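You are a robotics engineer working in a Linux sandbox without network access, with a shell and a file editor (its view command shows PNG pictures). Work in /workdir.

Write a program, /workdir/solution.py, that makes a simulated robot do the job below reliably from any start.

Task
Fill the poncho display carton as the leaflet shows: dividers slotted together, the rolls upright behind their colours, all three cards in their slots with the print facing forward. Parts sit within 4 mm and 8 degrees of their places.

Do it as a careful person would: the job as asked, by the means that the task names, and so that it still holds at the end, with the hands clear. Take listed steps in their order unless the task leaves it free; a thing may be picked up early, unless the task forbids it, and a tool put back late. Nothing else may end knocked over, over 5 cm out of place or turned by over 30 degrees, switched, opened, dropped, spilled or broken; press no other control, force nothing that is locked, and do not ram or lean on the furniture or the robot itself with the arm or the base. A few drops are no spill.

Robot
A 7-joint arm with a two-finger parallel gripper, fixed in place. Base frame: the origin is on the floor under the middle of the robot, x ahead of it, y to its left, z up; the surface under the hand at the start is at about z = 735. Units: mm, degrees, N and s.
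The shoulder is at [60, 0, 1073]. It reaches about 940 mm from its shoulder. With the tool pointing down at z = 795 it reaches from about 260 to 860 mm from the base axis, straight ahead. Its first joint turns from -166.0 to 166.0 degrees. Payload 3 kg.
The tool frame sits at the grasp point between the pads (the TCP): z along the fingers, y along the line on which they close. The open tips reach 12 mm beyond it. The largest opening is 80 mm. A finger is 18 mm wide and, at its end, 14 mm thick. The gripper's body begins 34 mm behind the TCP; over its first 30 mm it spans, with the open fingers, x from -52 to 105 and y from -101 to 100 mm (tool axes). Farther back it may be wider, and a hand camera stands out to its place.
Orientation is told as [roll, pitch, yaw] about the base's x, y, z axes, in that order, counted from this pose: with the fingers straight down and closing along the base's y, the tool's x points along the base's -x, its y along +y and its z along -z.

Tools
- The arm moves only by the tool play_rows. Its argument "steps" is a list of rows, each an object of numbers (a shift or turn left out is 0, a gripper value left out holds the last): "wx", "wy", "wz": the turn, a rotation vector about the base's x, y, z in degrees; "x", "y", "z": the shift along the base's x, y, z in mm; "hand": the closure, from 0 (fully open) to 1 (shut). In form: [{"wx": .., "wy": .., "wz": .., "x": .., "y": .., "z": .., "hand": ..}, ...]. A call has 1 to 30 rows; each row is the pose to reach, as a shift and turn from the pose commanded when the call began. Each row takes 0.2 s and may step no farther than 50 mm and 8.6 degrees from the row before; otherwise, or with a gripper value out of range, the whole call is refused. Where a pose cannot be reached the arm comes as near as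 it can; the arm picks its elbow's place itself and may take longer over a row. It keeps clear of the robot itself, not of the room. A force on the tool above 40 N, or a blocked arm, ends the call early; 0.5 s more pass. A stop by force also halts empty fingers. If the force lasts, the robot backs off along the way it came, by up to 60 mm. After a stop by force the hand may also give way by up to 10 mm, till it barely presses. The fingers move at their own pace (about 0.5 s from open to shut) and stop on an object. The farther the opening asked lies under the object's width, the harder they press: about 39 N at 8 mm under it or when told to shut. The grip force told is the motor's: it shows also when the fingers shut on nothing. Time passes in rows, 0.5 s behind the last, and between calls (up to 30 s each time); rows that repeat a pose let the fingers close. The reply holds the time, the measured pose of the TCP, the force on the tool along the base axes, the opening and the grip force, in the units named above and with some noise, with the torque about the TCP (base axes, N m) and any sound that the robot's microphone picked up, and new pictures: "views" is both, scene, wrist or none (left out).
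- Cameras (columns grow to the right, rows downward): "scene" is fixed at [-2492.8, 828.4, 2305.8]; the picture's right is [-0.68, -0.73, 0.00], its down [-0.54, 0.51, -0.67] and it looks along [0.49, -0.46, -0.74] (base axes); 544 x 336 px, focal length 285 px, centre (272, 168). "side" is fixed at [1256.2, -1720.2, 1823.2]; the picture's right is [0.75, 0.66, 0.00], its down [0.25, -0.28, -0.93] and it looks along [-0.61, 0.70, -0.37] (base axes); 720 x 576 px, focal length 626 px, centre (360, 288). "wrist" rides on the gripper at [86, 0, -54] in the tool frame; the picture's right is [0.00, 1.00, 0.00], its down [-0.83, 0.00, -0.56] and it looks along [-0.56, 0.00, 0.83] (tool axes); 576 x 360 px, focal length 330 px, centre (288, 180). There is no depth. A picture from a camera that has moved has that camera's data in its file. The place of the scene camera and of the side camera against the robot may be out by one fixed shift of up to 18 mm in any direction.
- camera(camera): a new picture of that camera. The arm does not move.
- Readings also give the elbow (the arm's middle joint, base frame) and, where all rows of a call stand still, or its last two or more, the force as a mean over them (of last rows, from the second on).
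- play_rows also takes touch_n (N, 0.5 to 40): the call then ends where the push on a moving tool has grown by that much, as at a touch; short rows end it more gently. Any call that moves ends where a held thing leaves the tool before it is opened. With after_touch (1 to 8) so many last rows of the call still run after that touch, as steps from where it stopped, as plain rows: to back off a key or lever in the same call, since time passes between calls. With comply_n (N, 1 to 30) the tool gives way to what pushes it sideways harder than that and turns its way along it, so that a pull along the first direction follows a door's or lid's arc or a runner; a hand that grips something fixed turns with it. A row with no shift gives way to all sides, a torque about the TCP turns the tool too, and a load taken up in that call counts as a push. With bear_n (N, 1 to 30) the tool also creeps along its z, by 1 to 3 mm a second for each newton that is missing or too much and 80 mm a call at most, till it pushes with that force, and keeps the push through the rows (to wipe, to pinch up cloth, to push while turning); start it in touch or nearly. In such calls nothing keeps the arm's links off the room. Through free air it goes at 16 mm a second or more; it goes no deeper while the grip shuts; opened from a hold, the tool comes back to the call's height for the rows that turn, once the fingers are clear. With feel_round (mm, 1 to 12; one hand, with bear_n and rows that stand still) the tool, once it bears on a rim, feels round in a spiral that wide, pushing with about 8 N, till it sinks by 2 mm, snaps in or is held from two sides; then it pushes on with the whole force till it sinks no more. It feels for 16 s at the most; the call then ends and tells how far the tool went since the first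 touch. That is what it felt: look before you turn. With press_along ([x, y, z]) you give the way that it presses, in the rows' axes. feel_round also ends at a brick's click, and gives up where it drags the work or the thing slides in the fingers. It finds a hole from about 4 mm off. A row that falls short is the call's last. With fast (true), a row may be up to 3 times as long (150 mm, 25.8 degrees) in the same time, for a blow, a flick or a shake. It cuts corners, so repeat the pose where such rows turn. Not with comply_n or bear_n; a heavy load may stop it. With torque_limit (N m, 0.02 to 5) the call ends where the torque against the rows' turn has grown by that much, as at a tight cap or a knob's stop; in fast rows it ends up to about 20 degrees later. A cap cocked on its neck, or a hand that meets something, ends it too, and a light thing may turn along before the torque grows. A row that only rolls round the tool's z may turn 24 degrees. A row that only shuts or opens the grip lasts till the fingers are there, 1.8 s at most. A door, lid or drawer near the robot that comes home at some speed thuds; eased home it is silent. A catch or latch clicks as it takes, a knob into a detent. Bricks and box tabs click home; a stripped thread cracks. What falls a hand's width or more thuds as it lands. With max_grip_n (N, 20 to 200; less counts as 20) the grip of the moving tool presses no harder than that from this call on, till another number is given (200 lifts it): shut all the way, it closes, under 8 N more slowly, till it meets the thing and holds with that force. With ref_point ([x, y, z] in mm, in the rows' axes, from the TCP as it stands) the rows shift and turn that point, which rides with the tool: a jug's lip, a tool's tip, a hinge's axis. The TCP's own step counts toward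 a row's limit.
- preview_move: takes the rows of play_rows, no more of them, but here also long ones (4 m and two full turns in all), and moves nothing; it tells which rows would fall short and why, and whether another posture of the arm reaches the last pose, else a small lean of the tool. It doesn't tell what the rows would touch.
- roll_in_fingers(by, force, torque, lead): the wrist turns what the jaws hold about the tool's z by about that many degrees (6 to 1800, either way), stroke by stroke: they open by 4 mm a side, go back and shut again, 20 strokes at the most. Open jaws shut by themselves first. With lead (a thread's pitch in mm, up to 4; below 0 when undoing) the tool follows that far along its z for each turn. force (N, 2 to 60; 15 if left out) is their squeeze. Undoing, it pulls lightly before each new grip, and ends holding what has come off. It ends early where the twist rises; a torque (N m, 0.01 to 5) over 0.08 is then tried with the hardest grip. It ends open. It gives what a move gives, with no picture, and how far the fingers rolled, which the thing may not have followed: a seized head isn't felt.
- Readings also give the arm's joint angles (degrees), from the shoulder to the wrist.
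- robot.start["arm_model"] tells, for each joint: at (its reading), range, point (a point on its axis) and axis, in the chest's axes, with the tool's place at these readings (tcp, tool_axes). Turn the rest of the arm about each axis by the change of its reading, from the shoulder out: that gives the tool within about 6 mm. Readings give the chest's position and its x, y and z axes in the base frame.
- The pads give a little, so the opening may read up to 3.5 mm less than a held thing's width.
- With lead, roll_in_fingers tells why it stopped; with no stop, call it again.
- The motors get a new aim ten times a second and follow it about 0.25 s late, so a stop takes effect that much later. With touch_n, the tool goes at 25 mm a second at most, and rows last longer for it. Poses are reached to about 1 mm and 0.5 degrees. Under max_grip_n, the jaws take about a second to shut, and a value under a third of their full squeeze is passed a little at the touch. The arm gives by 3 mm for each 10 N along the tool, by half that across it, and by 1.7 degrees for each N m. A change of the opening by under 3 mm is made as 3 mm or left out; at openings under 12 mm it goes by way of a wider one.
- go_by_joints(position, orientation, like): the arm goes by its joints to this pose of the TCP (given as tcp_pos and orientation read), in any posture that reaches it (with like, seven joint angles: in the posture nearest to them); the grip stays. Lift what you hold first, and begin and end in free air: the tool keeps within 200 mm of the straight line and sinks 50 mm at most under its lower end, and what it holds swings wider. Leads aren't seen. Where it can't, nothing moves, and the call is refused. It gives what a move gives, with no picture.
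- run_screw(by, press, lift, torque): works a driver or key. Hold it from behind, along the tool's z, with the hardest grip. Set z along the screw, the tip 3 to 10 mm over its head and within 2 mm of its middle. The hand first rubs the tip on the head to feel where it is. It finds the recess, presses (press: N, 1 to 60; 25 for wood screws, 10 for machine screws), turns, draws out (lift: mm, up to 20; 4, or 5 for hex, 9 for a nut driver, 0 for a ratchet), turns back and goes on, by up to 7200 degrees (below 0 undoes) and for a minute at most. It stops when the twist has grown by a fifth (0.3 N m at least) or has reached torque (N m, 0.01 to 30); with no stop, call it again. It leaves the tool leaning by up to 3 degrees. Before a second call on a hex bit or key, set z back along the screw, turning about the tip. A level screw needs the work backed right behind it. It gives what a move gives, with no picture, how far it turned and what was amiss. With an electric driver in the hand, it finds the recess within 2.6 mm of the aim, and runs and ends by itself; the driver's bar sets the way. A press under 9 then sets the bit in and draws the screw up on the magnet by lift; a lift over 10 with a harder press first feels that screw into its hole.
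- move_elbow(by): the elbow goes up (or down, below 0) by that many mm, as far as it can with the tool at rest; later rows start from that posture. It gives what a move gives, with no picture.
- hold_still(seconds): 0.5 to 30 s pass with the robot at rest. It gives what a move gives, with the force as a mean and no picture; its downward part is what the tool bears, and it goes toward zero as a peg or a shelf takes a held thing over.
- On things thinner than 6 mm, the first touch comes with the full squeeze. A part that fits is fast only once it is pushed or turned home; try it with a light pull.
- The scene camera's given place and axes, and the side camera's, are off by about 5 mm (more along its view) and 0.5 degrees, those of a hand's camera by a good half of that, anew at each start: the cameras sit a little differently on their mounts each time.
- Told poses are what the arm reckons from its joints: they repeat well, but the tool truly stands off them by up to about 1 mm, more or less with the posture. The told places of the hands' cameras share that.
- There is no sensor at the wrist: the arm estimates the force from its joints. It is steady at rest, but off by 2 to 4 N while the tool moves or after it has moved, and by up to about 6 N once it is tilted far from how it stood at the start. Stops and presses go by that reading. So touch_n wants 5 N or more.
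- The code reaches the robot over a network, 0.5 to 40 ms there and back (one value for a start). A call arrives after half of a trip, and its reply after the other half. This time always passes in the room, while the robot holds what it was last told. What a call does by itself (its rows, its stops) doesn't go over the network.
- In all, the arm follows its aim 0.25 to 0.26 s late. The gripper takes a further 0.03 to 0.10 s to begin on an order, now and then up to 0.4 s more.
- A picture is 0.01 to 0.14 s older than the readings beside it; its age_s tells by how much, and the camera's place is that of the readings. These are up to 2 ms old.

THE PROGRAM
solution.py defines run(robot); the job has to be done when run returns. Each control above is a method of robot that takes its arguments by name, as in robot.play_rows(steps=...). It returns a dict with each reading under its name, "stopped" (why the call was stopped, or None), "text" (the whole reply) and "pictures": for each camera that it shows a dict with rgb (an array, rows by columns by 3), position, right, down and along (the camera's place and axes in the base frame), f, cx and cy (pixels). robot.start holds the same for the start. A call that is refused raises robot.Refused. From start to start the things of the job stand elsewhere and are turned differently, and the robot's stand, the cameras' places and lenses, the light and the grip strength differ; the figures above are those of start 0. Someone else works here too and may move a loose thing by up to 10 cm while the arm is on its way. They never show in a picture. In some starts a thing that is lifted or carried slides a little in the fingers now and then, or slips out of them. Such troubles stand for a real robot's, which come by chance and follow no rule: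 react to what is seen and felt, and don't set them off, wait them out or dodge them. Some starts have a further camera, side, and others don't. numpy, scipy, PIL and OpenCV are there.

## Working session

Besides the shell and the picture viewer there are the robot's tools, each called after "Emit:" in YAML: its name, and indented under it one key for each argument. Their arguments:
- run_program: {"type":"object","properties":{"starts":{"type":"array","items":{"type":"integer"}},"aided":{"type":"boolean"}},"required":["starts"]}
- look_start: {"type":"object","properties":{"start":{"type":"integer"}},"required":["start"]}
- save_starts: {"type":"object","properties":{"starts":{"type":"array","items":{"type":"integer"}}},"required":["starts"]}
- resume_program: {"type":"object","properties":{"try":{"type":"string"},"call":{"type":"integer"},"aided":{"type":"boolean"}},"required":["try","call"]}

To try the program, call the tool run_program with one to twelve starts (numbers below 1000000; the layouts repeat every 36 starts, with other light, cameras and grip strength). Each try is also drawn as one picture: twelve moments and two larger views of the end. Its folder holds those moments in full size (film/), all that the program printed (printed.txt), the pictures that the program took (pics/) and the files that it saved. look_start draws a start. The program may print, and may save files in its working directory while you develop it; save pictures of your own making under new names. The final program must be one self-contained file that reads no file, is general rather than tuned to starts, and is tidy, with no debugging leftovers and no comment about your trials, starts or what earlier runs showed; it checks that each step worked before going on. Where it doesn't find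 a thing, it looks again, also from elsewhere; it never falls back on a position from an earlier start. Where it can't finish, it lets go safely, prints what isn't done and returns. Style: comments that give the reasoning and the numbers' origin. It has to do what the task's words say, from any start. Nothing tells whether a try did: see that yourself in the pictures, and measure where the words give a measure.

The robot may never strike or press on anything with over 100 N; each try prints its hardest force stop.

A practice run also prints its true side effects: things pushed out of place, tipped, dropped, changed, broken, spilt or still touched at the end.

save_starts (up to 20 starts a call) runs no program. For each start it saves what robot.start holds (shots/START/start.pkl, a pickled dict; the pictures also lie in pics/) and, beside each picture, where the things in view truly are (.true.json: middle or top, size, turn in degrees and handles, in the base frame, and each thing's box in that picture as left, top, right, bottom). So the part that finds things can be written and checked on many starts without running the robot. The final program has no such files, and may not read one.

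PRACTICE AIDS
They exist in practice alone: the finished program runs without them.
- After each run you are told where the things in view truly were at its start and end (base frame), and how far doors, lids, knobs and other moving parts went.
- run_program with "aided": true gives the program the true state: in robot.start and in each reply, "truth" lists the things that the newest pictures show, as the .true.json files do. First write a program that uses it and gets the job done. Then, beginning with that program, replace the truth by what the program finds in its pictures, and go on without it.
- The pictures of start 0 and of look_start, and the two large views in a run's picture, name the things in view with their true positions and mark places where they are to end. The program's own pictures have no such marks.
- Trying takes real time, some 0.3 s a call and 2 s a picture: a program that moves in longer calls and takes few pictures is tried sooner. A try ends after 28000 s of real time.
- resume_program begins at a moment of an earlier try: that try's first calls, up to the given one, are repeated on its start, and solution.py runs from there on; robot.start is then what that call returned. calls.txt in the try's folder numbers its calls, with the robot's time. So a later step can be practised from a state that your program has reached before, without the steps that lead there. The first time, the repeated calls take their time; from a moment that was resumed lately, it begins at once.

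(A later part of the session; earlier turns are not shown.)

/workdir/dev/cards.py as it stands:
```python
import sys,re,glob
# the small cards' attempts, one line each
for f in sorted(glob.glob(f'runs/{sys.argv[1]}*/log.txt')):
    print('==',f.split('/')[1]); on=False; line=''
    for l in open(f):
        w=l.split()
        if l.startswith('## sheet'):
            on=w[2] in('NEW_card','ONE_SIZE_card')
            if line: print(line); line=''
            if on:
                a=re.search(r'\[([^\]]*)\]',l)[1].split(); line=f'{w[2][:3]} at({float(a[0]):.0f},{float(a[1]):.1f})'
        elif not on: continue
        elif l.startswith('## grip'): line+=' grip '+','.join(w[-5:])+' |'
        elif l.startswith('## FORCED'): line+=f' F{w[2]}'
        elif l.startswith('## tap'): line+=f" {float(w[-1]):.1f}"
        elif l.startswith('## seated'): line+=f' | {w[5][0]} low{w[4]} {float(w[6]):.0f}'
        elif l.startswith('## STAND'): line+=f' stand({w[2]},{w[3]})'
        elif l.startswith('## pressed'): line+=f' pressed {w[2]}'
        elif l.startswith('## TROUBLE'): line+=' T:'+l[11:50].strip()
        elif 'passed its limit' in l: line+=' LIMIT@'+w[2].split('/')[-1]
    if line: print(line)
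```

Emit:
run_program:
  starts: [199,196,190]
  aided: true

```text
start 199: the program ran to its end; ended at 745 s after 401 calls; force stops 0; side effects: none; picture: runs/052_start199/film.png
truly, at the start (base frame, mm): long divider middle [166.0, 626.0, 774.0], turned -45.0 degrees; long divider middle [197.0, 656.0, 774.0], turned -45.0 degrees; short divider middle [227.0, 687.0, 774.0], turned -45.0 degrees; short divider middle [257.0, 717.0, 774.0], turned -45.0 degrees; short divider middle [288.0, 747.0, 774.0], turned -45.0 degrees; yellow poncho roll middle [619.0, 190.0, 796.0], turned -36.0 degrees; yellow poncho roll middle [677.0, 363.0, 796.0], turned -51.0 degrees; yellow poncho roll middle [503.0, 305.0, 796.0], turned -70.0 degrees; red poncho roll middle [677.0, 247.0, 796.0], turned -35.0 degrees; red poncho roll middle [735.0, 421.0, 796.0], turned -50.0 degrees; red poncho roll middle [561.0, 363.0, 796.0], turned -69.0 degrees; blue poncho roll middle [735.0, 305.0, 796.0], turned -34.0 degrees; blue poncho roll middle [561.0, 247.0, 796.0], turned -53.0 degrees; blue poncho roll middle [619.0, 421.0, 796.0], turned -68.0 degrees; green poncho roll middle [807.0, 375.0, 796.0], turned -33.0 degrees; green poncho roll middle [619.0, 305.0, 796.0], turned -52.0 degrees
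truly, at the end (base frame, mm): long divider middle [492.0, 559.0, 778.0], turned -44.0 degrees; long divider middle [455.0, 521.0, 778.0], turned -44.0 degrees; short divider middle [435.0, 577.0, 778.0], turned -134.0 degrees; short divider middle [473.0, 540.0, 778.0], turned -134.0 degrees; short divider middle [511.0, 503.0, 778.0], turned -134.0 degrees; yellow poncho roll middle [619.0, 190.0, 796.0], turned -36.0 degrees; yellow poncho roll middle [678.0, 364.0, 796.0], turned -51.0 degrees; yellow poncho roll middle [504.0, 306.0, 796.0], turned -70.0 degrees; red poncho roll middle [677.0, 248.0, 796.0], turned -35.0 degrees; red poncho roll middle [736.0, 422.0, 796.0], turned -50.0 degrees; red poncho roll middle [562.0, 364.0, 796.0], turned -69.0 degrees; blue poncho roll middle [735.0, 306.0, 796.0], turned -34.0 degrees; blue poncho roll middle [561.0, 248.0, 796.0], turned -53.0 degrees; blue poncho roll middle [620.0, 422.0, 796.0], turned -68.0 degrees; green poncho roll middle [807.0, 376.0, 796.0], turned -33.0 degrees; green poncho roll middle [620.0, 306.0, 796.0], turned -52.0 degrees
The carton is filled.

start 196: the program ran to its end; ended at 741 s after 413 calls; force stops 0; side effects: none; picture: runs/052_start196/film.png
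truly, at the start (base frame, mm): long divider middle [237.0, 555.0, 774.0], turned -45.0 degrees; long divider middle [267.0, 585.0, 774.0], turned -45.0 degrees; short divider middle [298.0, 616.0, 774.0], turned -45.0 degrees; short divider middle [328.0, 646.0, 774.0], turned -45.0 degrees; short divider middle [359.0, 677.0, 774.0], turned -45.0 degrees; yellow poncho roll middle [690.0, 119.0, 796.0], turned -36.0 degrees; yellow poncho roll middle [748.0, 293.0, 796.0], turned -51.0 degrees; yellow poncho roll middle [583.0, 249.0, 796.0], turned -43.0 degrees; red poncho roll middle [748.0, 177.0, 796.0], turned -35.0 degrees; red poncho roll middle [806.0, 351.0, 796.0], turned -50.0 degrees; red poncho roll middle [632.0, 293.0, 796.0], turned -69.0 degrees; blue poncho roll middle [806.0, 235.0, 796.0], turned -34.0 degrees; blue poncho roll middle [634.0, 168.0, 796.0], turned 45.0 degrees; blue poncho roll middle [690.0, 351.0, 796.0], turned -68.0 degrees; green poncho roll middle [880.0, 294.0, 796.0], turned -47.0 degrees; green poncho roll middle [690.0, 235.0, 796.0], turned -52.0 degrees
truly, at the end (base frame, mm): long divider middle [563.0, 489.0, 778.0], turned -45.0 degrees; long divider middle [525.0, 452.0, 778.0], turned -45.0 degrees; short divider middle [507.0, 508.0, 778.0], turned -135.0 degrees; short divider middle [544.0, 470.0, 778.0], turned -135.0 degrees; short divider middle [580.0, 433.0, 778.0], turned -135.0 degrees; yellow poncho roll middle [690.0, 119.0, 796.0], turned -36.0 degrees; yellow poncho roll middle [748.0, 293.0, 796.0], turned -51.0 degrees; yellow poncho roll middle [583.0, 249.0, 796.0], turned -43.0 degrees; red poncho roll middle [748.0, 177.0, 796.0], turned -35.0 degrees; red poncho roll middle [806.0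, 351.0, 796.0], turned -50.0 degrees; red poncho roll middle [632.0, 293.0, 796.0], turned -69.0 degrees; blue poncho roll middle [806.0, 235.0, 796.0], turned -34.0 degrees; blue poncho roll middle [634.0, 168.0, 796.0], turned 45.0 degrees; blue poncho roll middle [690.0, 351.0, 796.0], turned -68.0 degrees; green poncho roll middle [880.0, 294.0, 796.0], turned -48.0 degrees; green poncho roll middle [690.0, 235.0, 796.0], turned -52.0 degrees
The carton is filled.

start 190: the program ran to its end; ended at 753 s after 413 calls; force stops 0; side effects: none; picture: runs/052_start190/film.png
truly, at the start (base frame, mm): long divider middle [202.0, 590.0, 774.0], turned -45.0 degrees; long divider middle [232.0, 621.0, 774.0], turned -45.0 degrees; short divider middle [262.0, 651.0, 774.0], turned -45.0 degrees; short divider middle [293.0, 682.0, 774.0], turned -45.0 degrees; short divider middle [323.0, 712.0, 774.0], turned -45.0 degrees; yellow poncho roll middle [655.0, 154.0, 796.0], turned -36.0 degrees; yellow poncho roll middle [713.0, 328.0, 796.0], turned -51.0 degrees; yellow poncho roll middle [539.0, 270.0, 796.0], turned -70.0 degrees; red poncho roll middle [713.0, 212.0, 796.0], turned -35.0 degrees; red poncho roll middle [771.0, 386.0, 796.0], turned -50.0 degrees; red poncho roll middle [597.0, 328.0, 796.0], turned -69.0 degrees; blue poncho roll middle [760.0, 278.0, 796.0], turned -64.0 degrees; blue poncho roll middle [597.0, 212.0, 796.0], turned -53.0 degrees; blue poncho roll middle [655.0, 386.0, 796.0], turned -68.0 degrees; green poncho roll middle [829.0, 328.0, 796.0], turned -33.0 degrees; green poncho roll middle [655.0, 270.0, 796.0], turned -52.0 degrees
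truly, at the end (base frame, mm): long divider middle [526.0, 524.0, 778.0], turned -45.0 degrees; long divider middle [489.0, 486.0, 778.0], turned -45.0 degrees; short divider middle [470.0, 541.0, 778.0], turned -135.0 degrees; short divider middle [507.0, 504.0, 778.0], turned -135.0 degrees; short divider middle [545.0, 468.0, 778.0], turned -134.0 degrees; yellow poncho roll middle [655.0, 154.0, 796.0], turned -36.0 degrees; yellow poncho roll middle [713.0, 328.0, 796.0], turned -51.0 degrees; yellow poncho roll middle [539.0, 270.0, 796.0], turned -70.0 degrees; red poncho roll middle [713.0, 212.0, 796.0], turned -35.0 degrees; red poncho roll middle [771.0, 386.0, 796.0], turned -50.0 degrees; red poncho roll middle [597.0, 328.0, 796.0], turned -69.0 degrees; blue poncho roll middle [760.0, 278.0, 796.0], turned -64.0 degrees; blue poncho roll middle [597.0, 212.0, 796.0], turned -53.0 degrees; blue poncho roll middle [655.0, 386.0, 796.0], turned -68.0 degrees; green poncho roll middle [829.0, 328.0, 796.0], turned -33.0 degrees; green poncho roll middle [655.0, 270.0, 796.0], turned -52.0 degrees
The carton is filled.
```

```bash
cd /workdir && python3 dev/cards.py 052 && grep -h "^## tap\|^## seated\|^## FORCED" runs/052_start199/log.txt | tail -50
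```

```text
== 052_start190
ONE at(-2,-0.6) grip 0,90,0.00,0,5 | F7 0.4 -6.6 | F low-6 26 stand(0.61,-0.40)
ONE at(1,0.1) grip 0,90,0.00,0,5 | F-7 0.9 -2.2 | F low-6 30 stand(0.61,-0.30)
ONE at(1,-0.4) grip 0,90,0.00,0,5 | -25.0 | T low-6 1
NEW at(-2,-0.7) grip 18,90,-2.50,0,5 | F-7 -0.5 -1.0 -1.2 -1.5 -1.6 -1.7 -2.4 | F low-6 30 stand(0.04,-2.99)
NEW at(2,-2.9) grip 0,90,0.00,0,5 | F7 -8.4 | F low-6 24 stand(0.75,-0.60)
NEW at(1,-1.0) grip 0,90,0.00,0,5 | -0.4 -24.5 | T low-6 1
ONE at(-0,-0.7)
NEW at(1,-0.6)
== 052_start196
ONE at(-2,-0.7) grip 0,90,0.00,0,5 | F7 -7.9 | F low-6 25 stand(-0.07,1.30)
ONE at(2,-0.8) grip 0,90,0.00,0,5 | F-7 0.2 -2.6 | F low-6 30 stand(0.07,-0.30)
ONE at(2,0.4) grip 0,90,0.00,0,5 | 0.3 0.2 0.7 0.4 -24.9 | T low-6 1
NEW at(-3,-0.3) grip 3,90,-2.50,0,5 | F-7 0.3 -1.7 0.1 0.2 -2.7 | F low-6 30 stand(-0.21,0.93)
NEW at(2,-0.4) grip 0,90,0.00,0,5 | F7 -8.6 | F low-6 24 stand(0.15,-0.10)
NEW at(2,0.4) grip 0,90,0.00,0,5 | -0.4 -23.9 | T low-6 1
ONE at(-0,-0.2)
NEW at(1,-0.8)
== 052_start199
ONE at(-2,-0.3) grip 0,90,-2.50,0,5 | F7 -7.8 | F low-6 25 stand(-0.06,1.51)
ONE at(1,-0.4) grip 0,90,0.00,0,5 | F-7 -1.9 0.5 0.5 -0.3 -2.8 | F low-6 30 stand(-0.97,-0.30)
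ONE at(2,-0.1) grip 0,90,0.00,0,5 | -24.5 | T low-6 1
NEW at(-1,-0.4) grip 39,90,-2.50,12,5 | F-7 5.7 | F low8 37 stand(-0.91,-1.28)
NEW at(-4,-4.3) grip 0,90,0.00,0,5 | F7 0.6 -8.8 | F low-6 24 stand(0.02,-0.00)
NEW at(-7,-0.5) grip 0,90,0.00,0,5 | 0.6 -24.8 | T low-6 1
ONE at(0,-0.1)
NEW at(-3,-0.7)
## tap 0 True [ 0.24 -0.53 37.3 ] -28.64
## seated back_long_divider 0 -6 True -0.40 [ 0.52 -0.89 -0.4 ]
## tap 0 True [ 0.21 -0.7  37.3 ] -28.62
## seated front_long_divider 0 -6 True -0.20 [ 0.14 -0.77 -0.2 ]
## tap 0 True [ 0.46 -0.66 37.3 ] -28.58
## seated left_short_divider 0 -6 True -0.60 [-0.25  0.11 -0.6 ]
## tap 0 True [-0.4 -0.7 37.3] -28.53
## seated middle_short_divider 0 -6 True -0.10 [-0.27 -0.57 -0.1 ]
## tap 0 True [ 0.33 -0.17 37.11] -28.77
## seated right_short_divider 0 -6 True -0.19 [-0.44 -0.45 -0.19]
## tap 0 True [ 0.29 -1.52  8.33] -19.84
## seated header_card 0 -6 True 0.77 [ 0.65 -1.55  0.9 ]
## FORCED 7
## tap 0 False [ 0.06 -1.76 25.33] -7.79
## seated ONE_SIZE_card 0 -6 False 24.91 [ 0.06 -1.76 25.33]
## FORCED -7
## tap 0 False [-0.03  0.52 31.21] -1.95
## tap -0.60 False [ 0.49 -1.24 33.51] 0.45
## tap 0.60 False [ 0.53  0.8  33.58] 0.45
## tap 0 False [-0.14  0.38 32.76] -0.35
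## tap -1.20 False [-1.08 -1.25 30.36] -2.75
## seated ONE_SIZE_card -1.20 -6 False 29.90 [-1.08 -1.25 30.36]
## tap 0 True [ 0.27 -0.19  8.2 ] -24.46
## seated ONE_SIZE_card 0 -6 True 0.90 [ 0.26 -0.65  0.9 ]
## FORCED -7
## tap 0 False [ 0.26 -1.38 38.55] 5.73
## seated NEW_card 0 8 False 37.02 [ 0.26 -1.38 38.55]
## FORCED 7
## tap 0 False [ 0.43  1.38 33.74] 0.62
## tap -0.60 False [-0.33 -1.72 24.34] -8.78
## seated NEW_card -0.60 -6 False 23.90 [-0.33 -1.72 24.34]
## tap 0 False [ 0.67  0.75 33.71] 0.60
## tap -0.60 True [-0.79 -0.92  7.8 ] -24.80
## seated NEW_card -0.60 -6 True 1.00 [-0.75 -0.39  1.  ]
```

```bash
cd /workdir && sed -n 470,560p src/c_job.py && cat src/b_find.py src/b2_fallen.py
```

```text
            self.follow_carton(view, self.carton)
            seen.update({cell.name: roll for roll in find_rolls(view, self.carton @ pose(z=4), 70, 95)
                         for cell in CELLS if np.linalg.norm(roll.place - apply(self.carton, cell.place)) < 10})
            log('cells', len(seen))
            if len(seen) == len(CELLS):
                break
        return seen

    def roll_grip(self, roll):
        """The most upright tool pose for a roll that is within reach and leaves the hand room, and its lean.

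        The fingers close along a diagonal if they can, where the neighbours are farthest away.
        """
        obstacles = self.obstacles(but=roll)
        for lean in sorted(range(-36, 37, 4), key=abs):
            options = []
            for yaw in range(-135, 225, 15):
                tool = (pose(*roll.place, rz=heading(self.mat) + yaw)
                        @ pose(z=ROLL_GRIP + min(abs(lean) / 3, 5), ry=lean) @ DOWN)
                if reachable(tool) and reachable(raised(tool, 30)):
                    room = room_for(tool, 60, obstacles)
                    if room > 2:
                        options.append((min(room, 8) - abs(yaw - 45) / 90, yaw, tool))
            if options:
                return max(options)[2], lean
        return None, None

    def take_roll(self, colour):
        """Pick up the handiest roll of that colour, after a look from close by; gives the hand's lean."""
        arm = self.arm
        options = [(roll, *self.roll_grip(roll)) for roll in self.rolls if roll.colour == colour]
        options = [option for option in options if option[1] is not None]
        if not options:
            raise Trouble(f'no {colour} roll stands within reach')
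        roll, tool, lean = min(options, key=lambda option: (abs(option[2]), np.linalg.norm(option[0].place)))
        arm.set_jaws(60)        # 7 mm to spare on each side
        self.false_caps.append(roll)
        self.go(within_reach(tool @ pose(z=-85)))
        view = arm.look()
        near = [seen.place for seen in find_rolls(view, pose(*roll.place), 8, 8) if seen.colour == colour]
        place = near[0] if near else roll.place
        if np.linalg.norm(place - roll.place) > 4 or not (near or roll_shows(view, roll)):
            raise Trouble(f'the {colour} roll is not where it was seen')
        log('roll', colour, lean, place - roll.place)
        tool = pose(*(place - roll.place)) @ tool
        self.move(tool @ pose(z=-42))
        self.move(tool, touch_n=8)
        if not arm.grasp(2 * ROLL_RADIUS, 25):      # a light grip, as a roll may be soft
            raise Trouble(f'the fingers missed the {colour} roll')
        self.false_caps.pop()
        self.rolls = [other for other in self.rolls if other is not roll]
        self.put_back = partial(self.set_roll_down, inverse(pose(*place, rz=heading(self.mat))) @ tool)
        self.move(raised(tool, 30), step=15)
        return lean

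    def set_roll_down(self, grip, rest=np.eye(4)):
        """Put the held roll on a free spot of the mat; `rest` is its foot frame against that spot."""
        resting = self.free_spot(apply(rest, ROLL_OUTLINE), rest @ grip, 60, self.clutter()) @ rest @ grip
        self.go(raised(resting, 35))
        self.arm.move(raised(resting, -12), step=4, touch_n=9)
        log('set down', (self.arm.tool - resting)[2, 3])
        self.let_go(60)

    def fit_roll(self, cell):
        """Fill a cell. Only an upright hand fits among the rolls, so a roll that is far off is first set nearer."""
        arm = self.arm
        for _ in range(3):
            if not self.take_roll(cell.colour):
                break
            self.put_back()
            self.survey_rolls()
        else:
            raise Trouble(f'the {cell.name} cannot be taken from above')
        for _ in range(3):
            # Turned by 45 degrees, the fingers go down in the cell's corners, between the neighbours.
            self.check_carton(45)
            seated = self.carton @ pose(*cell.place, rz=45) @ pose(z=ROLL_GRIP) @ DOWN
            self.move(raised(seated, 125), raised(seated, 78), rest=2)
            arm.move(raised(seated, -5), touch_n=9, step=6)
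            log('placed', cell.colour, bool(arm.stopped), (arm.tool - seated)[2, 3])
            # On the dividers it would stop 56 mm short; 20 mm allow for a roll that has slid in the fingers.
            if (arm.tool - seated)[2, 3] < 20:
                self.let_go(54)
                return
            log('MISSED')
        raise Trouble(f'the {cell.name} does not go into its cell')


# ---------------------------------------------------------------- the rolls

ROLL_RADIUS, ROLL_HEIGHT = 23.0, 100.0
CAP_HEIGHT = 97.8       # the edge of the black cap, which is 12 mm across, on the roll's domed top
ROLL_GRIP = 78.0        # over the label, and high enough for the fingertips to stay out of the cells
# Radii and heights; they lie close on the shoulder, which a finger comes near when it fits a small card.
ROLL_RINGS = [(23, z) for z in (0, 15, 30, 45, 60, 74, 87)] + [(20.5, 90), (18, 93), (15, 96), (5, 100)]
ROLL_OUTLINE = np.array([(radius * np.cos(angle), radius * np.sin(angle), z)
                         for radius, z in ROLL_RINGS for angle in np.radians(np.arange(0, 360, 15))])
# Each colour's hue, and how far a colour cast may shift it; in the order of the marks on the carton's front.
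HUES = {'yellow': (47, 17), 'red': (357, 20), 'blue': (220, 30), 'green': (125, 45)}
Roll = namedtuple('Roll', 'colour place tint')
Cell = namedtuple('Cell', 'name colour place')
# The dividers make cells of 53 mm on the carton's floor, which is 4 mm thick.
CELLS = [Cell(f'{row} {colour} roll', colour, (u, v, 4.0))
         for colour, v in zip(HUES, (79.5, 26.5, -26.5, -79.5))
         for row, u in (('back', 53.0), ('middle', 0.0), ('front', -53.0))]


def colour_name(rgb):
    hue = cv2.cvtColor(np.float32([[rgb]]), cv2.COLOR_RGB2HSV)[0, 0, 0]
    return next((name for name, (middle, spread) in HUES.items() if abs(wrap(hue - middle)) < spread), None)


def tint_of(rgb):
    """A colour without its brightness."""
    level = rgb.mean(-1, keepdims=True)
    return (rgb - level) / (level + 3)


def find_rolls(view, ground, half_x, half_y):
    """The rolls that stand on the ground frame's x-y plane: black caps with one colour all round them."""
    frame = ground @ pose(z=CAP_HEIGHT)
    colours, x, y = view.plan(frame, half_x + 14, half_y + 14, 1.0)
    chroma = np.nan_to_num(np.ptp(colours, axis=2))
    angles = np.radians(np.arange(0, 360, 30))
    circle = np.c_[np.cos(angles), np.sin(angles)]
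    spokes = np.c_[circle, np.zeros(len(circle))]
    # Two of the twelve points on the ring, 10 mm from the middle, may lie in a glint.
    ring = np.sort([shifted(chroma, *(10.0 * way)) for way in circle], axis=0)[2]
    score = cv2.blur((ring - cv2.blur(chroma, (5, 5))) / (ring + 30), (3, 3))
    rolls = []
    while score.max() > 0.3:
        row, column = np.unravel_index(score.argmax(), score.shape)
        cv2.circle(score, (int(column), int(row)), 15, 0, -1)
        middle = np.array([x[row], y[column], 0.0])
        round_cap = np.nan_to_num(view.colours(apply(frame, middle + 10.0 * spokes)))
        names = [colour_name(rgb) for rgb in round_cap]
        colour = max(HUES, key=names.count)
        if names.count(colour) < 10:
            continue
        # Centre on the cap's edge, which lies where the brightness has risen half way along each spoke.
        radii = np.arange(1.5, 10.5, 0.1)
        for _ in range(2):
            level = np.nan_to_num(view.colours(apply(frame, middle + spokes[:, None] * radii[:, None])).max(2))
            half = (level[:, :5].mean(1) + level[:, -5:].mean(1)) / 2
            edge = radii[0] + 0.1 * (level < half[:, None]).sum(1)
            middle = middle + 2 * (edge[:, None] * spokes).mean(0)
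        dark = level[:, 0].mean() < 0.7 * np.median(level[:, -1])
        if dark and 4.2 < edge.mean() < 7.5 and edge.std() < 1.0:
            rolls.append(Roll(colour, apply(ground, middle), np.median(tint_of(round_cap), 0)))
    return rolls


def roll_shows(view, roll):
    """Whether the cap and the colour round it lie where they should; this also works at a flat angle."""
    sideways = 11.0 * unit(np.cross(roll.place - view.camera[:3, 3], (0, 0, 1)))
    cap, *beside = np.nan_to_num(view.colours(roll.place + [0, 0, CAP_HEIGHT] + np.outer((0, -1, 1), sideways)))
    return all(colour_name(rgb) == roll.colour and np.ptp(cap) < 0.5 * np.ptp(rgb) for rgb in beside)


# ---------------------------------------------------------------- the dividers and cards

def patch(half, low, high, middles=(0,), pitch=3.0):
    """A grid of points in a sheet's plane: from low to high, and `half` to each side of the middles."""
    return np.array([(0, middle + y, z) for middle in middles
                     for y in np.linspace(-half, half, int(2 * half / pitch) + 1)
                     for z in np.linspace(low, high, int((high - low) / pitch) + 1)])


THICKNESS = 3.0
TAB_HEIGHT = 30.0       # of the header card's tab; also the depth of the slots for the cards
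RAIL = 12.0             # the height of a stand: two rails, 16 mm wide in all, with a gap of 4 mm
# tab:    the length of the foot
# depths: how far under the top edge to grip, the best first; the fingertips have to stay over the rim
# stand:  the foot frame in its stand, against the mat, and rail: that stand's length
# seat:   the foot frame in the carton, against the carton
# holes:  points in the slits or beside the tab, and text: six rows across its lettering; they tell how it lies
Sheet = namedtuple('Sheet', 'name length height tab depths stand rail seat holes text')
LONG = 221, 120, patch(1.5, 32, 52, (-53, 0, 53), 1.5)
SHORT = 154, 140, patch(1.5, 4, 24, (-26.5, 26.5), 1.5)
# In the order in which they stand on the mat, from the front, so that none hides the next one.
DIVIDERS = [Sheet(name, length, 56, length, (20, 14), pose(-155 + 43.1 * k, 275), rail,
                  pose(u, v, 4, rz=turn), holes, ())
            for k, (name, (length, rail, holes), u, v, turn) in enumerate((
                ('back long divider', LONG, 26.5, 0, 0),
                ('front long divider', LONG, -26.5, 0, 0),
                ('left short divider', SHORT, 0, 53, -90),
                ('middle short divider', SHORT, 0, 0, -90),
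                ('right short divider', SHORT, 0, -53, -90)))]
# The cards stand with their print to the front, so they go into their slots without being turned.
CARDS = [Sheet('header card', 220, 122, 160, (24, 18, 12), pose(116, 275), 120, pose(84, 0, RIM - TAB_HEIGHT),
               patch(10, 5, 25, (-95, 95)), patch(22, 40, 55, (-60, 60))),
         Sheet('ONE SIZE card', 52, 66, 52, (5,), pose(69, 220), 40, pose(-84, -55, RIM - TAB_HEIGHT),
               (), patch(18, 42, 57)),
         Sheet('NEW card', 52, 66, 52, (5,), pose(69, 330), 40, pose(-84, 55, RIM - TAB_HEIGHT),
               (), patch(18, 42, 57))]


def is_card(sheet):
    return len(sheet.text) > 0


def edge_of(sheet, height):
    return np.linspace((0, -sheet.length / 2, height), (0, sheet.length / 2, height), 23)


def face_of(sheet):
    face = patch(sheet.length / 2, 0, sheet.height, pitch=4)
    return face[(np.abs(face[:, 1]) <= sheet.tab / 2) | (face[:, 2] >= TAB_HEIGHT)]


def outline_score(view, foot, sheet, shifts, gap, leaning=True):
    """How clearly the ends and the top edge of an upright sheet show, for each shift (x, y, 0) of it.

    The sheet is seen from -x. Colours are compared `gap` mm to either side of each edge, and the contrasts are
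    multiplied, so that every edge has to show. With `leaning`, the shift along x is that of the top alone.
    """
    def contrast(points, across):
        share = np.ones_like(points)
        if leaning:
            share[:, 0] = points[:, 2] / sheet.height
        spots = shifts[..., None, :] * share + points
        inner, outer = (np.log(view.colours(apply(foot, spots + way * gap * np.array(across))) + 10)
                        for way in (-1, 1))
        return np.nan_to_num(np.abs(inner - outer).max(-1)).clip(0, 0.6).mean(-1)

    # The ends are judged on the tab where there is one; else near the top, which no neighbour hides.
    heights = (6.0, 26.0) if sheet.tab < sheet.length else (sheet.height - 22, sheet.height - 3)
    score = 1.0
    for side in (-1, 1):
        end, corner = side * sheet.tab / 2, side * sheet.length / 2
        score = score * contrast(np.linspace(*((-THICKNESS / 2, end, z) for z in heights), 8), (0, side, 0))
        score = score * contrast(np.linspace(*((THICKNESS / 2, part * corner, sheet.height)
                                               for part in (0.4, 0.9)), 8), (1, 0, 0))
    return score ** 0.25


def peak(grid, score):
    """The middle of the highest hill of a score over a grid, and its height."""
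    top = np.unravel_index(score.argmax(), score.shape)
    weight = np.maximum(score - 0.8 * score[top], 0) * (np.linalg.norm(grid - grid[top], axis=-1) < 3.0) + 1e-12
    return (grid * weight[..., None]).sum((0, 1)) / weight.sum(), score[top]


# ---------------------------------------------------------------- seeing what has fallen
# A fallen part may lie any way, so many guesses at its pose are held against pictures from all sides.
# A guess is a frame in the part's middle, with y along its length; for a sheet, x is its normal.
# A score judges a stack of guesses from 0 to 1; it forgives errors of about `gap` mm.

def scatter(rng, places, length, width):
    """Guesses in the mat frame at places on its plan: flat, steep, sloping or on end.

    They rest on the mat, on the stands, on the carton or on the rolls; the likelier ways are drawn more often.
    """
    count = len(places)
    lean = rng.choice((0, 0, 45, 90, 90, 135), count) + rng.normal(0, 14, count)
    slope = rng.normal(0, rng.choice((4, 20), count)) + 90 * (rng.random(count) < 0.06)
    turn = rng.choice((0, 180), count) + rng.normal(0, rng.choice((5, 90), count))
    support = rng.choice((0, 0, 0, 10, 10, 10, 62, 62, 100), count)
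    guesses = pose(*places.T, rx=slope, rz=turn) @ pose(ry=lean)
    guesses[:, 2, 3] = np.abs(guesses[:, 2, 1:3]) @ (length, width) / 2 + support
    return guesses


def vary(rng, guesses, amounts):
    """The guesses, moved at random: most along their length and about it, which shows least."""
    steps = rng.normal(size=(len(guesses), 6)) * (0.6, 1.2, 0.6, 0.5, 1.5, 0.5)
    return guesses @ pose(*(steps.T * amounts))


def climb(rng, score, guesses, gaps):
    """Breed the best guesses, judged ever more finely; gives the winner and its score."""
    def rate(guesses, gap):
        return np.concatenate([score(guesses[index:index + 5000], gap) for index in range(0, len(guesses), 5000)])

    for stage, gap in enumerate(gaps):
        # Of guesses that are alike only the best goes on, so that one false hill can't crowd out the others.
        guesses = guesses[np.argsort(-rate(guesses, gap))]
        niches = np.round(guesses[:, :3, 1:] * (2, 2, 1 / 15)).astype(int)
        guesses = guesses[np.sort(np.unique(niches, axis=0, return_index=True)[1])[:max(20, 2500 >> stage)]]
        for _ in range(5 + 2 * stage):
            brood = vary(rng, np.repeat(guesses, 16, 0), np.tile(np.linspace(0, gap, 16), len(guesses)))
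            scores = rate(brood, gap).reshape(-1, 16)
            guesses = brood[16 * np.arange(len(guesses)) + scores.argmax(1)]
    return guesses[scores.max(1).argmax()], scores.max()


def look_up(view, image, middles, axes, points):
    """The image's values at points given along each guess's axes; NaN outside the picture."""
    turn = view.camera[:3, :3].astype(np.float32)
    seen = np.float32(points) @ (np.float32(axes) @ turn) + np.float32(middles - view.camera[:3, 3])[:, None] @ turn
    pixels = seen[..., :2] * (view.focal / np.maximum(seen[..., 2:], 1)) + view.centre
    return cv2.remap(image, np.float32(pixels), None, cv2.INTER_LINEAR,
                     borderMode=cv2.BORDER_CONSTANT, borderValue=(np.nan,) * 4)


def likeness(view, tint, rivals=()):
    """How well each pixel's tint agrees: 1 up to 35 % off, as light and shade make it, and 0 from 60 % on.

    A pixel that is nearer to one of the rival tints counts 0.
    """
    offs = np.array([np.linalg.norm(tint_of(view.rgb) - each, axis=2) for each in (tint, *rivals)])
    return np.float32(2.4 - 4 * offs[0] / max(np.linalg.norm(tint), 0.3)).clip(0, 1) * (offs.argmin(0) == 0)


def blank_out(image, view, points):
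    """Make the outline of some points count neither for a guess nor against it."""
    cv2.fillConvexPoly(image, cv2.convexHull(np.int32(np.round(view.project(points)))), (np.nan,) * 4)


def sheet_score(views, sheet, tints, rivals, panels, leaflet):
    """A score for a sheet: each of its four edges has to show, with the sheet's tint on the inner side.

    Stands and table are as brown as a divider, so edges that known panels explain count only a third.
    The leaflet is as white as a card and shows pictures of all parts, so it is left out.
    """
    images = []
    for view in views:
        unexplained = np.ones(view.rgb.shape[:2], np.uint8)
        cv2.polylines(unexplained, np.int32(np.round(view.project(panels))), True, 0)
        images.append(cv2.merge([np.log(view.rgb[..., RED] + 10), np.log(view.rgb[..., BLUE] + 10),
                                 cv2.distanceTransform(unexplained, cv2.DIST_L2, 3).clip(0, 50),
                                 np.max([likeness(view, tint, rivals) for tint in tints], 0)]))
        blank_out(images[-1], view, leaflet)
    half = np.array([sheet.length, sheet.height]) / 2
    face = np.array([(x * sheet.tab / 2, y * half[1], 0) for x in (-0.8, -0.4, 0, 0.4, 0.8) for y in (-0.6, 0, 0.6)])

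    def score(guesses, gap):
        middles, axes = guesses[:, :3, 3], guesses[:, :3, [1, 2, 0]].transpose(0, 2, 1)
        count = 4 if gap > 6 else 8
        spread = (np.arange(count) + 0.5) / count * 2 - 1
        total = 1.0
        for out, way in ((1, -1), (1, 1), (0, -1), (0, 1)):     # the foot, the top and the two ends
            along, outward, length = axes[:, 1 - out], way * axes[:, out], half[1 - out]
            centres = middles + half[out] * outward
            if sheet.tab < sheet.length and (out, way) == (1, -1):
                length = sheet.tab / 2
            elif sheet.tab < sheet.length and out == 0:
                centres, length = centres + TAB_HEIGHT / 2 * along, length - TAB_HEIGHT / 2
            points = [(length * part, step, 0) for step in (-gap, gap) for part in spread]
            found, weights = 0.0, 0.7       # the head start marks down an edge that few pictures show
            for view, image in zip(views, images):
                # Compare across the edge as this camera sees it; a picture that sees the sheet edge-on counts little.
                across = np.cross(along, view.camera[:3, 3] - centres)
                across /= np.linalg.norm(across, axis=1, keepdims=True)
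                facing, thick = (across * outward).sum(1), THICKNESS * np.abs((across * axes[:, 2]).sum(1))
                across *= np.sign(facing)[:, None]
                inner, outer = np.split(look_up(view, image, centres + across * thick[:, None] / 2,
                                                np.stack([along, across, outward], 1), points), 2, 1)
                fresh = ((inner[..., 2] + outer[..., 2] - 2 * gap - 2) / 3).clip(0.35, 1)
                edge = fresh * inner[..., 3] * (np.abs(inner - outer)[..., :2].mean(-1) / 0.2).clip(0, 1)
                weight = ((np.abs(facing) * half[out] + thick) / (3 * gap + 4)).clip(0, 1)
                found = found + weight * np.nan_to_num(edge).mean(1)
                weights = weights + weight * np.isfinite(edge).mean(1)
            total = total * (0.1 + found / weights)
        # Print and slits may take up three tenths of the face.
        alike = np.stack([look_up(view, image, middles, axes, face)[..., 3] for view, image in zip(views, images)])
        alike = np.nansum(alike, (0, 2)) / (np.isfinite(alike).sum((0, 2)) + 1)
        return total ** 0.25 * np.minimum(alike / 0.7, 1) ** 2
    return score


def right_way_round(views, sheet, middle):
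    """Of the four ways in which a sheet fits its outline, the foot frame whose holes and lettering are seen best."""
    blank = patch(sheet.tab / 2 - 4, 6, (TAB_HEIGHT if sheet.tab < sheet.length else sheet.height) - 4)

    def evidence(foot, view):
        def levels(points):
            return np.log(view.colours(apply(foot, points)) + 10)

        sight = unit(apply(inverse(foot), view.camera[:3, 3]) - (0, 0, sheet.height / 2))[0]
        holes = text = 0.0
        if len(sheet.holes):
            holes = np.abs(levels(sheet.holes) - np.median(levels(blank), 0)).mean(1).clip(0, 0.5).mean()
        if is_card(sheet) and sight < 0:
            # Lettering varies within 6 mm along its rows, which shade doesn't. Mere grain speaks against that way.
            rows = levels(sheet.text).mean(1).reshape(-1, 6)
            text = np.abs(rows[2:] - rows[:-2]).mean() - 0.04
        return np.nan_to_num(sight ** 2 * (holes + text))

    feet = [middle @ pose(rx=over, rz=turn) @ pose(z=-sheet.height / 2) for over in (0, 180) for turn in (0, 180)]
    log('WAYS', np.array([sum(evidence(foot, view) for view in views) for foot in feet]))
    return max(feet, key=lambda foot: sum(evidence(foot, view) for view in views))


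def roll_patches(gap):
    """Points (along, across, toward the camera) on a roll's two coloured bands, on its label and round it.

    The label reaches from 19 to 57 mm over the foot, which tells the foot from the top.
    """
    def skin(heights, inset=gap):
        return [(z - 50, (ROLL_RADIUS - inset) * np.sin(angle), (ROLL_RADIUS - inset) * np.cos(angle))
                for z in heights for angle in np.radians((-80, -40, 0, 40, 80))]

    round_it = [(z - 50, side * (ROLL_RADIUS + gap), 0) for z in (10, 68, 80) for side in (-1, 1)]
    ends = [(-50 - gap, 0, ROLL_RADIUS + gap), (-50 - gap, 0, -ROLL_RADIUS - gap), (50 + gap, 0, 0)]
    return skin((1 + gap, 18 - gap)), skin((59 + gap, 87 - gap)), skin((19 + gap, 57 - gap), 0), round_it + ends


def roll_score(views, tint, known):
    """A score for a roll: its tint on both bands, and neither on the label nor round it. Known rolls are left out."""
    masks = []
    for view in views:
        masks.append(likeness(view, tint))
        for outline in known:
            blank_out(masks[-1], view, outline)

    def score(guesses, gap):
        patches = roll_patches(gap)
        member = np.repeat(np.eye(4), [len(points) for points in patches], 0)
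        middles, along = guesses[:, :3, 3], guesses[:, :3, 1]
        right, seen = 0.0, 4.0      # the head start marks down a patch that few pictures show
        for view, mask in zip(views, masks):
            across = np.cross(view.camera[:3, 3] - middles, along)
            across /= np.linalg.norm(across, axis=1, keepdims=True)
            axes = np.stack([along, across, np.cross(along, across)], 1)
            found = look_up(view, mask, middles, axes, np.vstack(patches))
            right = right + np.nan_to_num(np.abs(found - member[:, 2:].sum(1))) @ member
            seen = seen + np.isfinite(found) @ member
        return (right / seen).prod(1)
    return score
```

```bash
cd /workdir && sed -n 1,330p src/d_mend.py
```

```text
# ---------------------------------------------------------------- finding and pushing what has fallen

def pushing_hands():
    """Poses of the shut hand that push along x with a fingertip's lowest edge at the origin; each with its ease.

    The hand may lean aside or ahead and may turn, to keep its body off the carton. Its tips are 18 by 28 mm together.
    """
    tips = np.array(list(product((-9, 9), (-14, 14), (12,))))
    for aside, ahead, yaw in product((0, -10, 10, -20, 20, -28, 28, -36, 36), (0, 8, 15, 22, 30), range(0, 360, 15)):
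        tool = pose(rx=aside, ry=ahead) @ pose(rz=yaw) @ DOWN
        corners = apply(tool, tips)
        lead = corners @ (1, 0, -3)     # a thin edge is met by the corners that are foremost and low
        x, y, _ = corners[lead > lead.max() - 1].mean(0)
        yield 1 - (abs(aside) + ahead + 30 * (yaw % 90 > 0)) / 200, pose(-x, -y, -corners[:, 2].min()) @ tool


class Rescue(Workplace):
    """What the rescues of sheets and of rolls have in common."""

    def __init__(self, robot):
        super().__init__(robot)
        self.rng = np.random.default_rng(0)
        self.tried = []     # tool poses from which a fallen part has been tackled; they aren't used twice

    def views_round(self, place):
        """Pictures of a place on the mat's plan from all sides that the arm reaches."""
        self.arm.set_jaws(80)
        views, target = [], apply(self.mat, (*place, 20))
        for yaw, pitch in ((-80, 0), (0, 0), (0, 30), (90, 0), (180, 0)):
            tools = [self.at_travel_height(looking_at(target, heading(self.mat) + yaw + turn, 380, pitch))
                     for turn in (0, -20, 20, -40, 40)]
            tool = next(filter(reachable, tools), None)
            if tool is not None:
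                self.go(tool)
                views.append(self.arm.look())
        return views or [self.arm.look()]

    def search(self, score, way, size, gaps, earlier=None):
        """The best guess at a thing that lies near a way (two points on the mat's plan), and its score."""
        def at_rest(guesses, gap):
            # A thing lies flat, or has its lowest edge on the ground, the stands or the carton.
            seen = inverse(self.mat) @ guesses
            u, v, z = (seen[:, :3, 3] - (seen[:, :3, 1:3] * np.sign(seen[:, 2:3, 1:3])) @ size / 2).T
            borne = ((np.abs(seen[:, 2, 0]) > 0.9) | ((z < RAIL + 4 + gap) & (u > TABLE_FRONT))
                     | ((np.abs(u) < 100) & (np.abs(v) < 125)))
            # Off the mat there is nothing to hold it up, and the leaflet bounds the place behind.
            u, v, z = seen[:, :3, 3].T
            propped = (z < 30 + gap) | ((u > -175) & (np.abs(v) < 385))
            return score(guesses, gap) * (borne & propped & (TABLE_FRONT < u) & (u < 175))

        # So many guesses that some come within the widest gap of the truth; a fiftieth lie round an earlier one.
        places = np.linspace(*way, 250000) + self.rng.normal(0, 60, (250000, 2))
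        guesses = self.mat @ scatter(self.rng, places, *size)
        if earlier is not None:
            guesses[::50] = vary(self.rng, np.tile(earlier, (5000, 1, 1)), np.linspace(0, 15, 5000))
        guess, clarity = climb(self.rng, at_rest, guesses, gaps)
        log('FOUND', *(inverse(self.mat) @ guess)[:3, [3, 1, 0]].T, clarity)
        return guess, clarity

    def plan_push(self, slides, surface, clutter):
        """The tool's poses before and after the best of some slides, and the thing's foot frame after it.

        A slide is what it gains, the fingertip's frames before and after, and the thing's new foot frame.
        The fingertip goes up to 7 mm lower where it can, so that it doesn't ride over a thin edge. It may skim the
        ground and the rails, but the hand keeps 3 mm from what is taller, or 1 mm if there is no other way.
        """
        tall = clutter[clutter[:, 2] > self.mat[2, 3] + RAIL + 1]
        options = [(gain * ease, start @ hand, end @ hand, after) for (gain, start, end, after), (ease, hand)
                   in product(slides, pushing_hands())]
        for margin, (gain, start, end, after) in product((3, 1), sorted(options, key=first, reverse=True)):
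            path = np.array([start, end, between(start, end, 0.5)])
            lowest = None
            for up in np.arange(0.0, -7.1, -0.5):
                if not all(self.room(tool, 0, clutter) > 0.3 and room_for(tool, 0, tall) > margin
                           for tool in raised(path, up)):
                    break
                lowest = up
            if (lowest is not None and room_for(raised(start, lowest), 0, surface) > 3 and self.approachable(start)
                    and unlike(raised(start, lowest), self.tried, 8)):
                log('PUSH', gain, lowest, *(inverse(self.mat) @ start)[:3, [3, 2, 1]].T, (end - start)[:3, 3] @ self.mat[:3, :3], self.on_plan(after), after[:3, 1] @ self.mat[:3, :3])
                return raised(start, lowest), raised(end, lowest), after
        return None

    def push(self, slides, surface, clutter):
        """Push a lying thing; gives the foot frame where it is then expected, or None if there is no way.

        The fingertip first feels for the ground and stays 1 mm over it, or it would drag the loose board along.
        """
        arm, plan = self.arm, self.plan_push(slides, surface, clutter)
        if plan is None:
            return None
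        start, end, after = plan
        self.tried.append(start)
        arm.set_jaws(0, 20)
        self.go(raised(start, 25))
        self.move(raised(start, 6), step=8, touch_n=10)
        touched = not arm.move(raised(start, -3), step=1.5, touch_n=6)
        up = max((arm.tool - start)[2, 3] + 1.0, -1.0) if touched else 0.0
        log('PUSHING', touched, (arm.tool - start)[2, 3])
        self.move(raised(start, up))
        # After a mere touch the fingertip may have met the ground, so it goes on a little higher.
        if not arm.move(raised(end, up), step=4, touch_n=7) and 'limit' not in arm.stopped:
            arm.move(raised(arm.aim, 1.5), raised(end, up + 1.5), step=4, touch_n=6)
        log('PUSHED', (arm.tool - end)[:3, 3] @ self.mat[:3, :3])
        self.move(pose(*(-4 * unit((end - start)[:3, 3]))) @ arm.aim, raised(arm.aim, 40), step=12)
        return after


# ---------------------------------------------------------------- bringing a fallen sheet back
# A sheet may only be gripped by its faces. One that lies flat is pushed until an edge stands out over the board's
# front or over a rail, and is scooped up there. It goes into a stand in whatever way that grip allows, and is
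# turned by further grips from stand to stand until it is upright with its print to the front.

LANE = 180.0    # the v at which there is most room to push: between the carton and the stands
# Wedge angles and openings for scooping, from the gentlest on; the opening keeps the upper finger off the sheet.
SCOOPS = ((0, 16), (0, 26), (15, 16), (15, 26), (15, 50), (15, 80), (30, 26), (30, 50), (30, 80),
          (45, 30), (45, 42), (45, 54), (55, 36), (55, 56))


def sides_of(sheet):
    """A frame in the middle of each edge, with z pointing outward, and the edge's length."""
    shoulder = TAB_HEIGHT * (sheet.tab < sheet.length)
    return [(pose(z=sheet.height), sheet.length), (pose(rx=180), sheet.tab),
            *((pose(0, way * sheet.length / 2, (sheet.height + shoulder) / 2, rx=-90 * way), sheet.height - shoulder)
              for way in (-1, 1))]


def heights_over(sheet, foot, points):
    """How high the points within a lying sheet's outline stand over its underside."""
    x, y, z = apply(inverse(foot), points).T
    inside = (np.abs(y) < sheet.length / 2 - 3) & (np.abs(z - sheet.height / 2) < sheet.height / 2 - 3)
    return x[inside] * np.sign(foot[2, 0]) + THICKNESS / 2


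def bite(sheet, grip):
    """The share of a pad's face that lies on the sheet."""
    _, y, z = apply(grip @ pose(rz=90), patch(9, -8, 12, pitch=2)).T
    return np.mean((np.abs(y) < np.where(z > TAB_HEIGHT, sheet.length, sheet.tab) / 2) & (z > 0) & (z < sheet.height))


def ways_to_stand(sheet):
    """The foot frames with which a sheet can stand in a stand, each with the regrips that it leaves to do."""
    for quarters, turn in product((0, 1, -1, 2), (0, 180)):
        foot = (pose(z=(sheet.length if quarters % 2 else sheet.height) / 2, rx=90 * quarters, rz=turn)
                @ pose(z=-sheet.height / 2))
        yield max(abs(quarters), turn > 0 and is_card(sheet)), foot


def regrips_left(sheet, foot):
    """How many regrips a sheet needs, given its foot frame against a stand; 3 if it isn't square in that stand."""
    for regrips, standing in ways_to_stand(sheet):
        due, seen = (apply(frame, (0, 0, sheet.height / 2)) for frame in (standing, foot))
        if np.all(np.abs(seen - due) < (4 + due[2] / 12, 24, 5)) and np.all((foot * standing).sum(0)[:3] > 0.96):
            return regrips
    return 3


def in_stand(sheet, foot):
    """Whether a sheet is between a stand's rails, however it is turned in its plane; on them it would topple."""
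    x, y, z = apply(foot, face_of(sheet)).T
    return abs(foot[0, 0]) > 0.98 and z.min() < RAIL + 4 and abs(x[z.argmin()]) < 4 and abs(y[z.argmin()]) < 60


def upright(sheet, foot):
    """The foot frame, swung and shifted until the sheet stands on the level z = 0 in the plane x = 0."""
    turned = pose(0, foot[1, 3], rx=np.degrees(np.arctan2(-foot[1, 2], foot[2, 2]))) @ pose(rz=180 * (foot[0, 0] < 0))
    return raised(turned, -apply(turned, face_of(sheet))[:, 2].min())


def scoop(foot, grip, face, wedge, opening):
    """The stages that lead to a grip on a sheet whose underside is hard to get at.

    The hand comes in steeper than the sheet by the wedge angle. The lower finger passes under the near
    edge and swings it up about the far one until the sheet lies along the fingers. The jaws close as fast
    as the edge rises and pinch it while it is still askew, before it can slide off the finger.
    Each stage is the tool's pose, the opening there, and whether the jaws are to pinch. They do so from 12 mm
    on, as small changes of a narrower opening go by way of a wider one.
    """
    seen = apply(inverse(grip), face)
    near, far = seen[np.abs(seen[:, 0]) < 11, 2].min(), seen[:, 2].max()
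    up = np.sign((foot @ grip)[2, 1])
    for part in np.linspace(0, 1, 7):
        swung, askew = wedge * part, wedge * (1 - part)
        pinched = THICKNESS + (12 - near) * np.tan(np.radians(askew))
        width = min(opening - 2 * (far - near) * np.sin(np.radians(swung)), opening * (1 - part))
        width = max(width, pinched) if part else opening
        aside = up * (width - (THICKNESS if part else 12)) / 2 * (wedge > 0)
        yield (foot @ grip @ pose(z=far, rx=up * swung) @ pose(z=near - far, rx=up * askew) @ pose(0, aside, -near),
               width, width <= max(pinched, 12))


class SheetRescue(Rescue, SheetWork):
    """Brings a sheet that has fallen back into a stand."""

    def sheet_judge(self, sheet, views, near=None):
        """The score for guesses at a sheet; with `near`, only for those within 50 mm of that frame."""
        # A tint is stronger in full light than it was in the stand, and the header's back is white.
        tints = [self.tints[sheet.name] * k for k in (1, 1.2)] + [self.tints['ONE SIZE card']] * (sheet is CARDS[0])
        corners = np.array([(0, -0.5, 0), (0, 0.5, 0), (0, 0.5, 1), (0, -0.5, 1)])
        panels = np.array([apply(foot, corners * (0, length, height)) for foot, length, height in self.panels(sheet)])
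        leaflet = apply(self.mat, np.vstack([LEAFLET, LEAFLET + (-25, 15, 0)]))     # with a margin
        rivals = [self.tints[colour] for colour in HUES if colour in self.tints]    # yellow and red are close to orange
        score = sheet_score(views, sheet, tints, rivals, panels, leaflet)
        if near is None:
            return score
        return lambda guesses, gap: score(guesses, gap) * (np.linalg.norm((guesses - near)[:, :3, 3], axis=1) < 50)

    def spot_sheet(self, sheet, expected):
        """Look for a sheet where it is expected, then all along its way to the carton, then farther off.

        Gives the pictures and the guess. A sheet scores about 0.5 when it stands and 0.7 when it lies; the wider
        the search, the higher a chance pattern may score, most of all in the dividers' brown.
        """
        search = partial(self.search, size=(sheet.length, sheet.height), gaps=(10, 7, 5, 4, 3, 2.2, 1.6, 1.2))
        ways = [(sheet.stand[:2, 3], (-40, 0)), ((-100, 275), (60, 275)), ((-40, 0), (-40, 0)),
                ((-40, 350), (-40, -350))]
        views, guess = [], None
        if expected is not None:
            guess = expected @ pose(z=sheet.height / 2)
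            ways.insert(0, (self.on_plan(guess),) * 2)
            views = self.views_round(self.on_plan(guess))
            guess, clarity = search(self.sheet_judge(sheet, views, guess), ways[0], earlier=guess)
            if clarity > (0.35 if is_card(sheet) else 0.46):
                return views, guess
        for way in ways:
            # A guess that is doubtful, or off the middle of the pictures, is looked at again.
            place = np.mean(way, 0)
            for _ in range(2):
                views = views[-10:] + self.views_round(place)
                guess, clarity = search(self.sheet_judge(sheet, views), way, earlier=guess)
                place, looked_at = self.on_plan(guess), place
                if clarity > 0.6 and np.linalg.norm(place - looked_at) < 70:
                    break
            if clarity > (0.52 if is_card(sheet) else 0.56):
                return views, guess
        raise Stuck(f'the {sheet.name} was not found')

    def find_fallen_sheet(self, sheet, expected):
        """A sheet's foot frame. The pictures are a few millimetres off in depth, so what bears it corrects them."""
        views, guess = self.spot_sheet(sheet, expected)
        stand, to_middle = self.mat @ spare_stand(sheet), pose(z=sheet.height / 2)
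        foot = inverse(stand) @ guess @ inverse(to_middle)
        if in_stand(sheet, foot):       # the rails hide its foot, so it is seen too high
            return right_way_round(views, sheet, stand @ upright(sheet, foot) @ to_middle)
        foot = right_way_round(views, sheet, guess)
        ground = apply(self.mat @ pose((BOARD_FRONT + BOARD_BACK) / 2),
                       shift_grid((BOARD_BACK - BOARD_FRONT) / 2, BOARD_SIDE, 10).reshape(-1, 3))
        sunk = max(min(heights_over(sheet, foot, points).max(initial=0.0), most)
                   for points, most in ((ground, 5), (self.clutter(sheet), 2)))
        return raised(foot, sunk * (abs(foot[2, 0]) > 0.8))

    def rescue_grips(self, sheet, foot, clutter, least_bite):
        """The grips on a sheet's rim that get it nearer to standing right: cost, grip and way to stand.

        A full bite counts most, then the regrips left, then a square grip near the middle with the hand upright.
        """
        face, stand = face_of(sheet), self.mat @ spare_stand(sheet)
        ways = [way for way in ways_to_stand(sheet) if way[0] < regrips_left(sheet, inverse(stand) @ foot)]
        for (side, length), depth in product(sides_of(sheet), (12, 5, -2)):
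            for along, angle, turn in product(np.linspace(8 - length / 2, length / 2 - 8, int(length) // 16 + 1),
                                              range(-60, 61, 15), (90, -90)):
                grip = side @ pose(0, along, -depth, rx=angle) @ pose(rz=turn) @ DOWN
                if (foot @ grip)[2, 2] > 0.4 or bite(sheet, grip) < least_bite or room_for(grip, 20, face) < 5:
                    continue
                for regrips, standing in ways:
                    tool = stand @ standing @ grip
                    if tool[2, 2] < -0.2 and self.room(tool, 14, clutter) > 3 and self.approachable(tool):
                        awkward = 20 * tool[2, 2] + abs(grip[1, 3]) / 10 + abs(angle) / 4
                        yield 40 * regrips + awkward - 120 * bite(sheet, grip), grip, standing
                        break

    def plan_rescue(self, sheet, foot, least_bite):
        """The stages that pick a fallen sheet up, the grip, and how it goes into its stand."""
        face, clutter = face_of(sheet), self.clutter(sheet)
        held_fast = in_stand(sheet, inverse(self.mat @ spare_stand(sheet)) @ foot)      # so it can't be swung
        options = [(cost + wedge + opening / 5, wedge, opening, grip, standing)
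                   for cost, grip, standing in self.rescue_grips(sheet, foot, clutter, least_bite)
                   for wedge, opening in SCOOPS if not (wedge and held_fast)]
        for cost, wedge, opening, grip, standing in sorted(options, key=first):
            entry = next(scoop(foot, grip, face, wedge, opening))[0]
            if (unlike(entry, self.tried, 8)
                    and all(self.room(tool, opening, clutter) > 2 for tool in (entry, entry @ pose(z=-30)))
                    and room_for(entry, opening, apply(foot, face)) > 3):
                stages = list(scoop(foot, grip, face, wedge, opening))
                if (all(self.room(tool, width, clutter) > 1 for tool, width, _ in stages)
                        and self.approachable(entry @ pose(z=-40)) and self.approachable(stages[-1][0])):
                    log('RESCUE', cost, wedge, opening, grip[:3, 3], 100 * bite(sheet, grip), grip[:3, 2], standing[:3, 2], entry[:3, 2] @ self.mat[:3, :3])
                    return stages, grip, standing
        return None

    def pick_up(self, stages):
        """Go through the stages of a scoop; True if the sheet is then held."""
        arm = self.arm
        entry, opening, _ = stages[0]
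        self.tried.append(entry)
        arm.set_jaws(opening)
        self.go(within_reach(raised(entry @ pose(z=-40), 30)))
        if arm.move(entry @ pose(z=-40), touch_n=10):
            arm.move(entry, step=4, touch_n=8)
        log('ENTRY', difference(entry, arm.tool)[0])
        if (np.linalg.norm((arm.tool - entry)[:3, 3]) < 4
                and all(arm.move(tool, opening=0 if pinch else width, max_grip_n=20, touch_n=20)
                        for tool, width, pinch in stages[1:])
                and arm.grasp(THICKNESS, 40)):
            self.tried = []
            return True
        log('SCOOP MISSED')
        arm.set_jaws(max(arm.opening + 6, 16))
        self.move(arm.aim @ pose(z=-30), step=8)
        return False

    def carry_to_stand(self, sheet, foot, least_bite):
        """Gives the foot frame where the sheet is then expected: `foot` after a miss, None if there is no grip."""
        plan = self.plan_rescue(sheet, foot, least_bite)
        if plan is None:
            return None
        stages, grip, standing = plan
        if not self.pick_up(stages):
            return foot
        # However the sheet hangs, it is to pass 10 mm over the top of a seated header card.
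        face = apply(inverse(grip), face_of(sheet))
        hang = max(np.max(-face @ dipped(tool)[2, :3]) for tool in (self.arm.aim, standing @ grip))
        self.travel = max(TRAVEL, 165 + hang)
        self.put_back = partial(self.put_in_stand, sheet, standing @ grip)
        self.move(raised(self.arm.aim, 40), step=8)
        self.put_back()
        return self.mat @ spare_stand(sheet) @ standing
```

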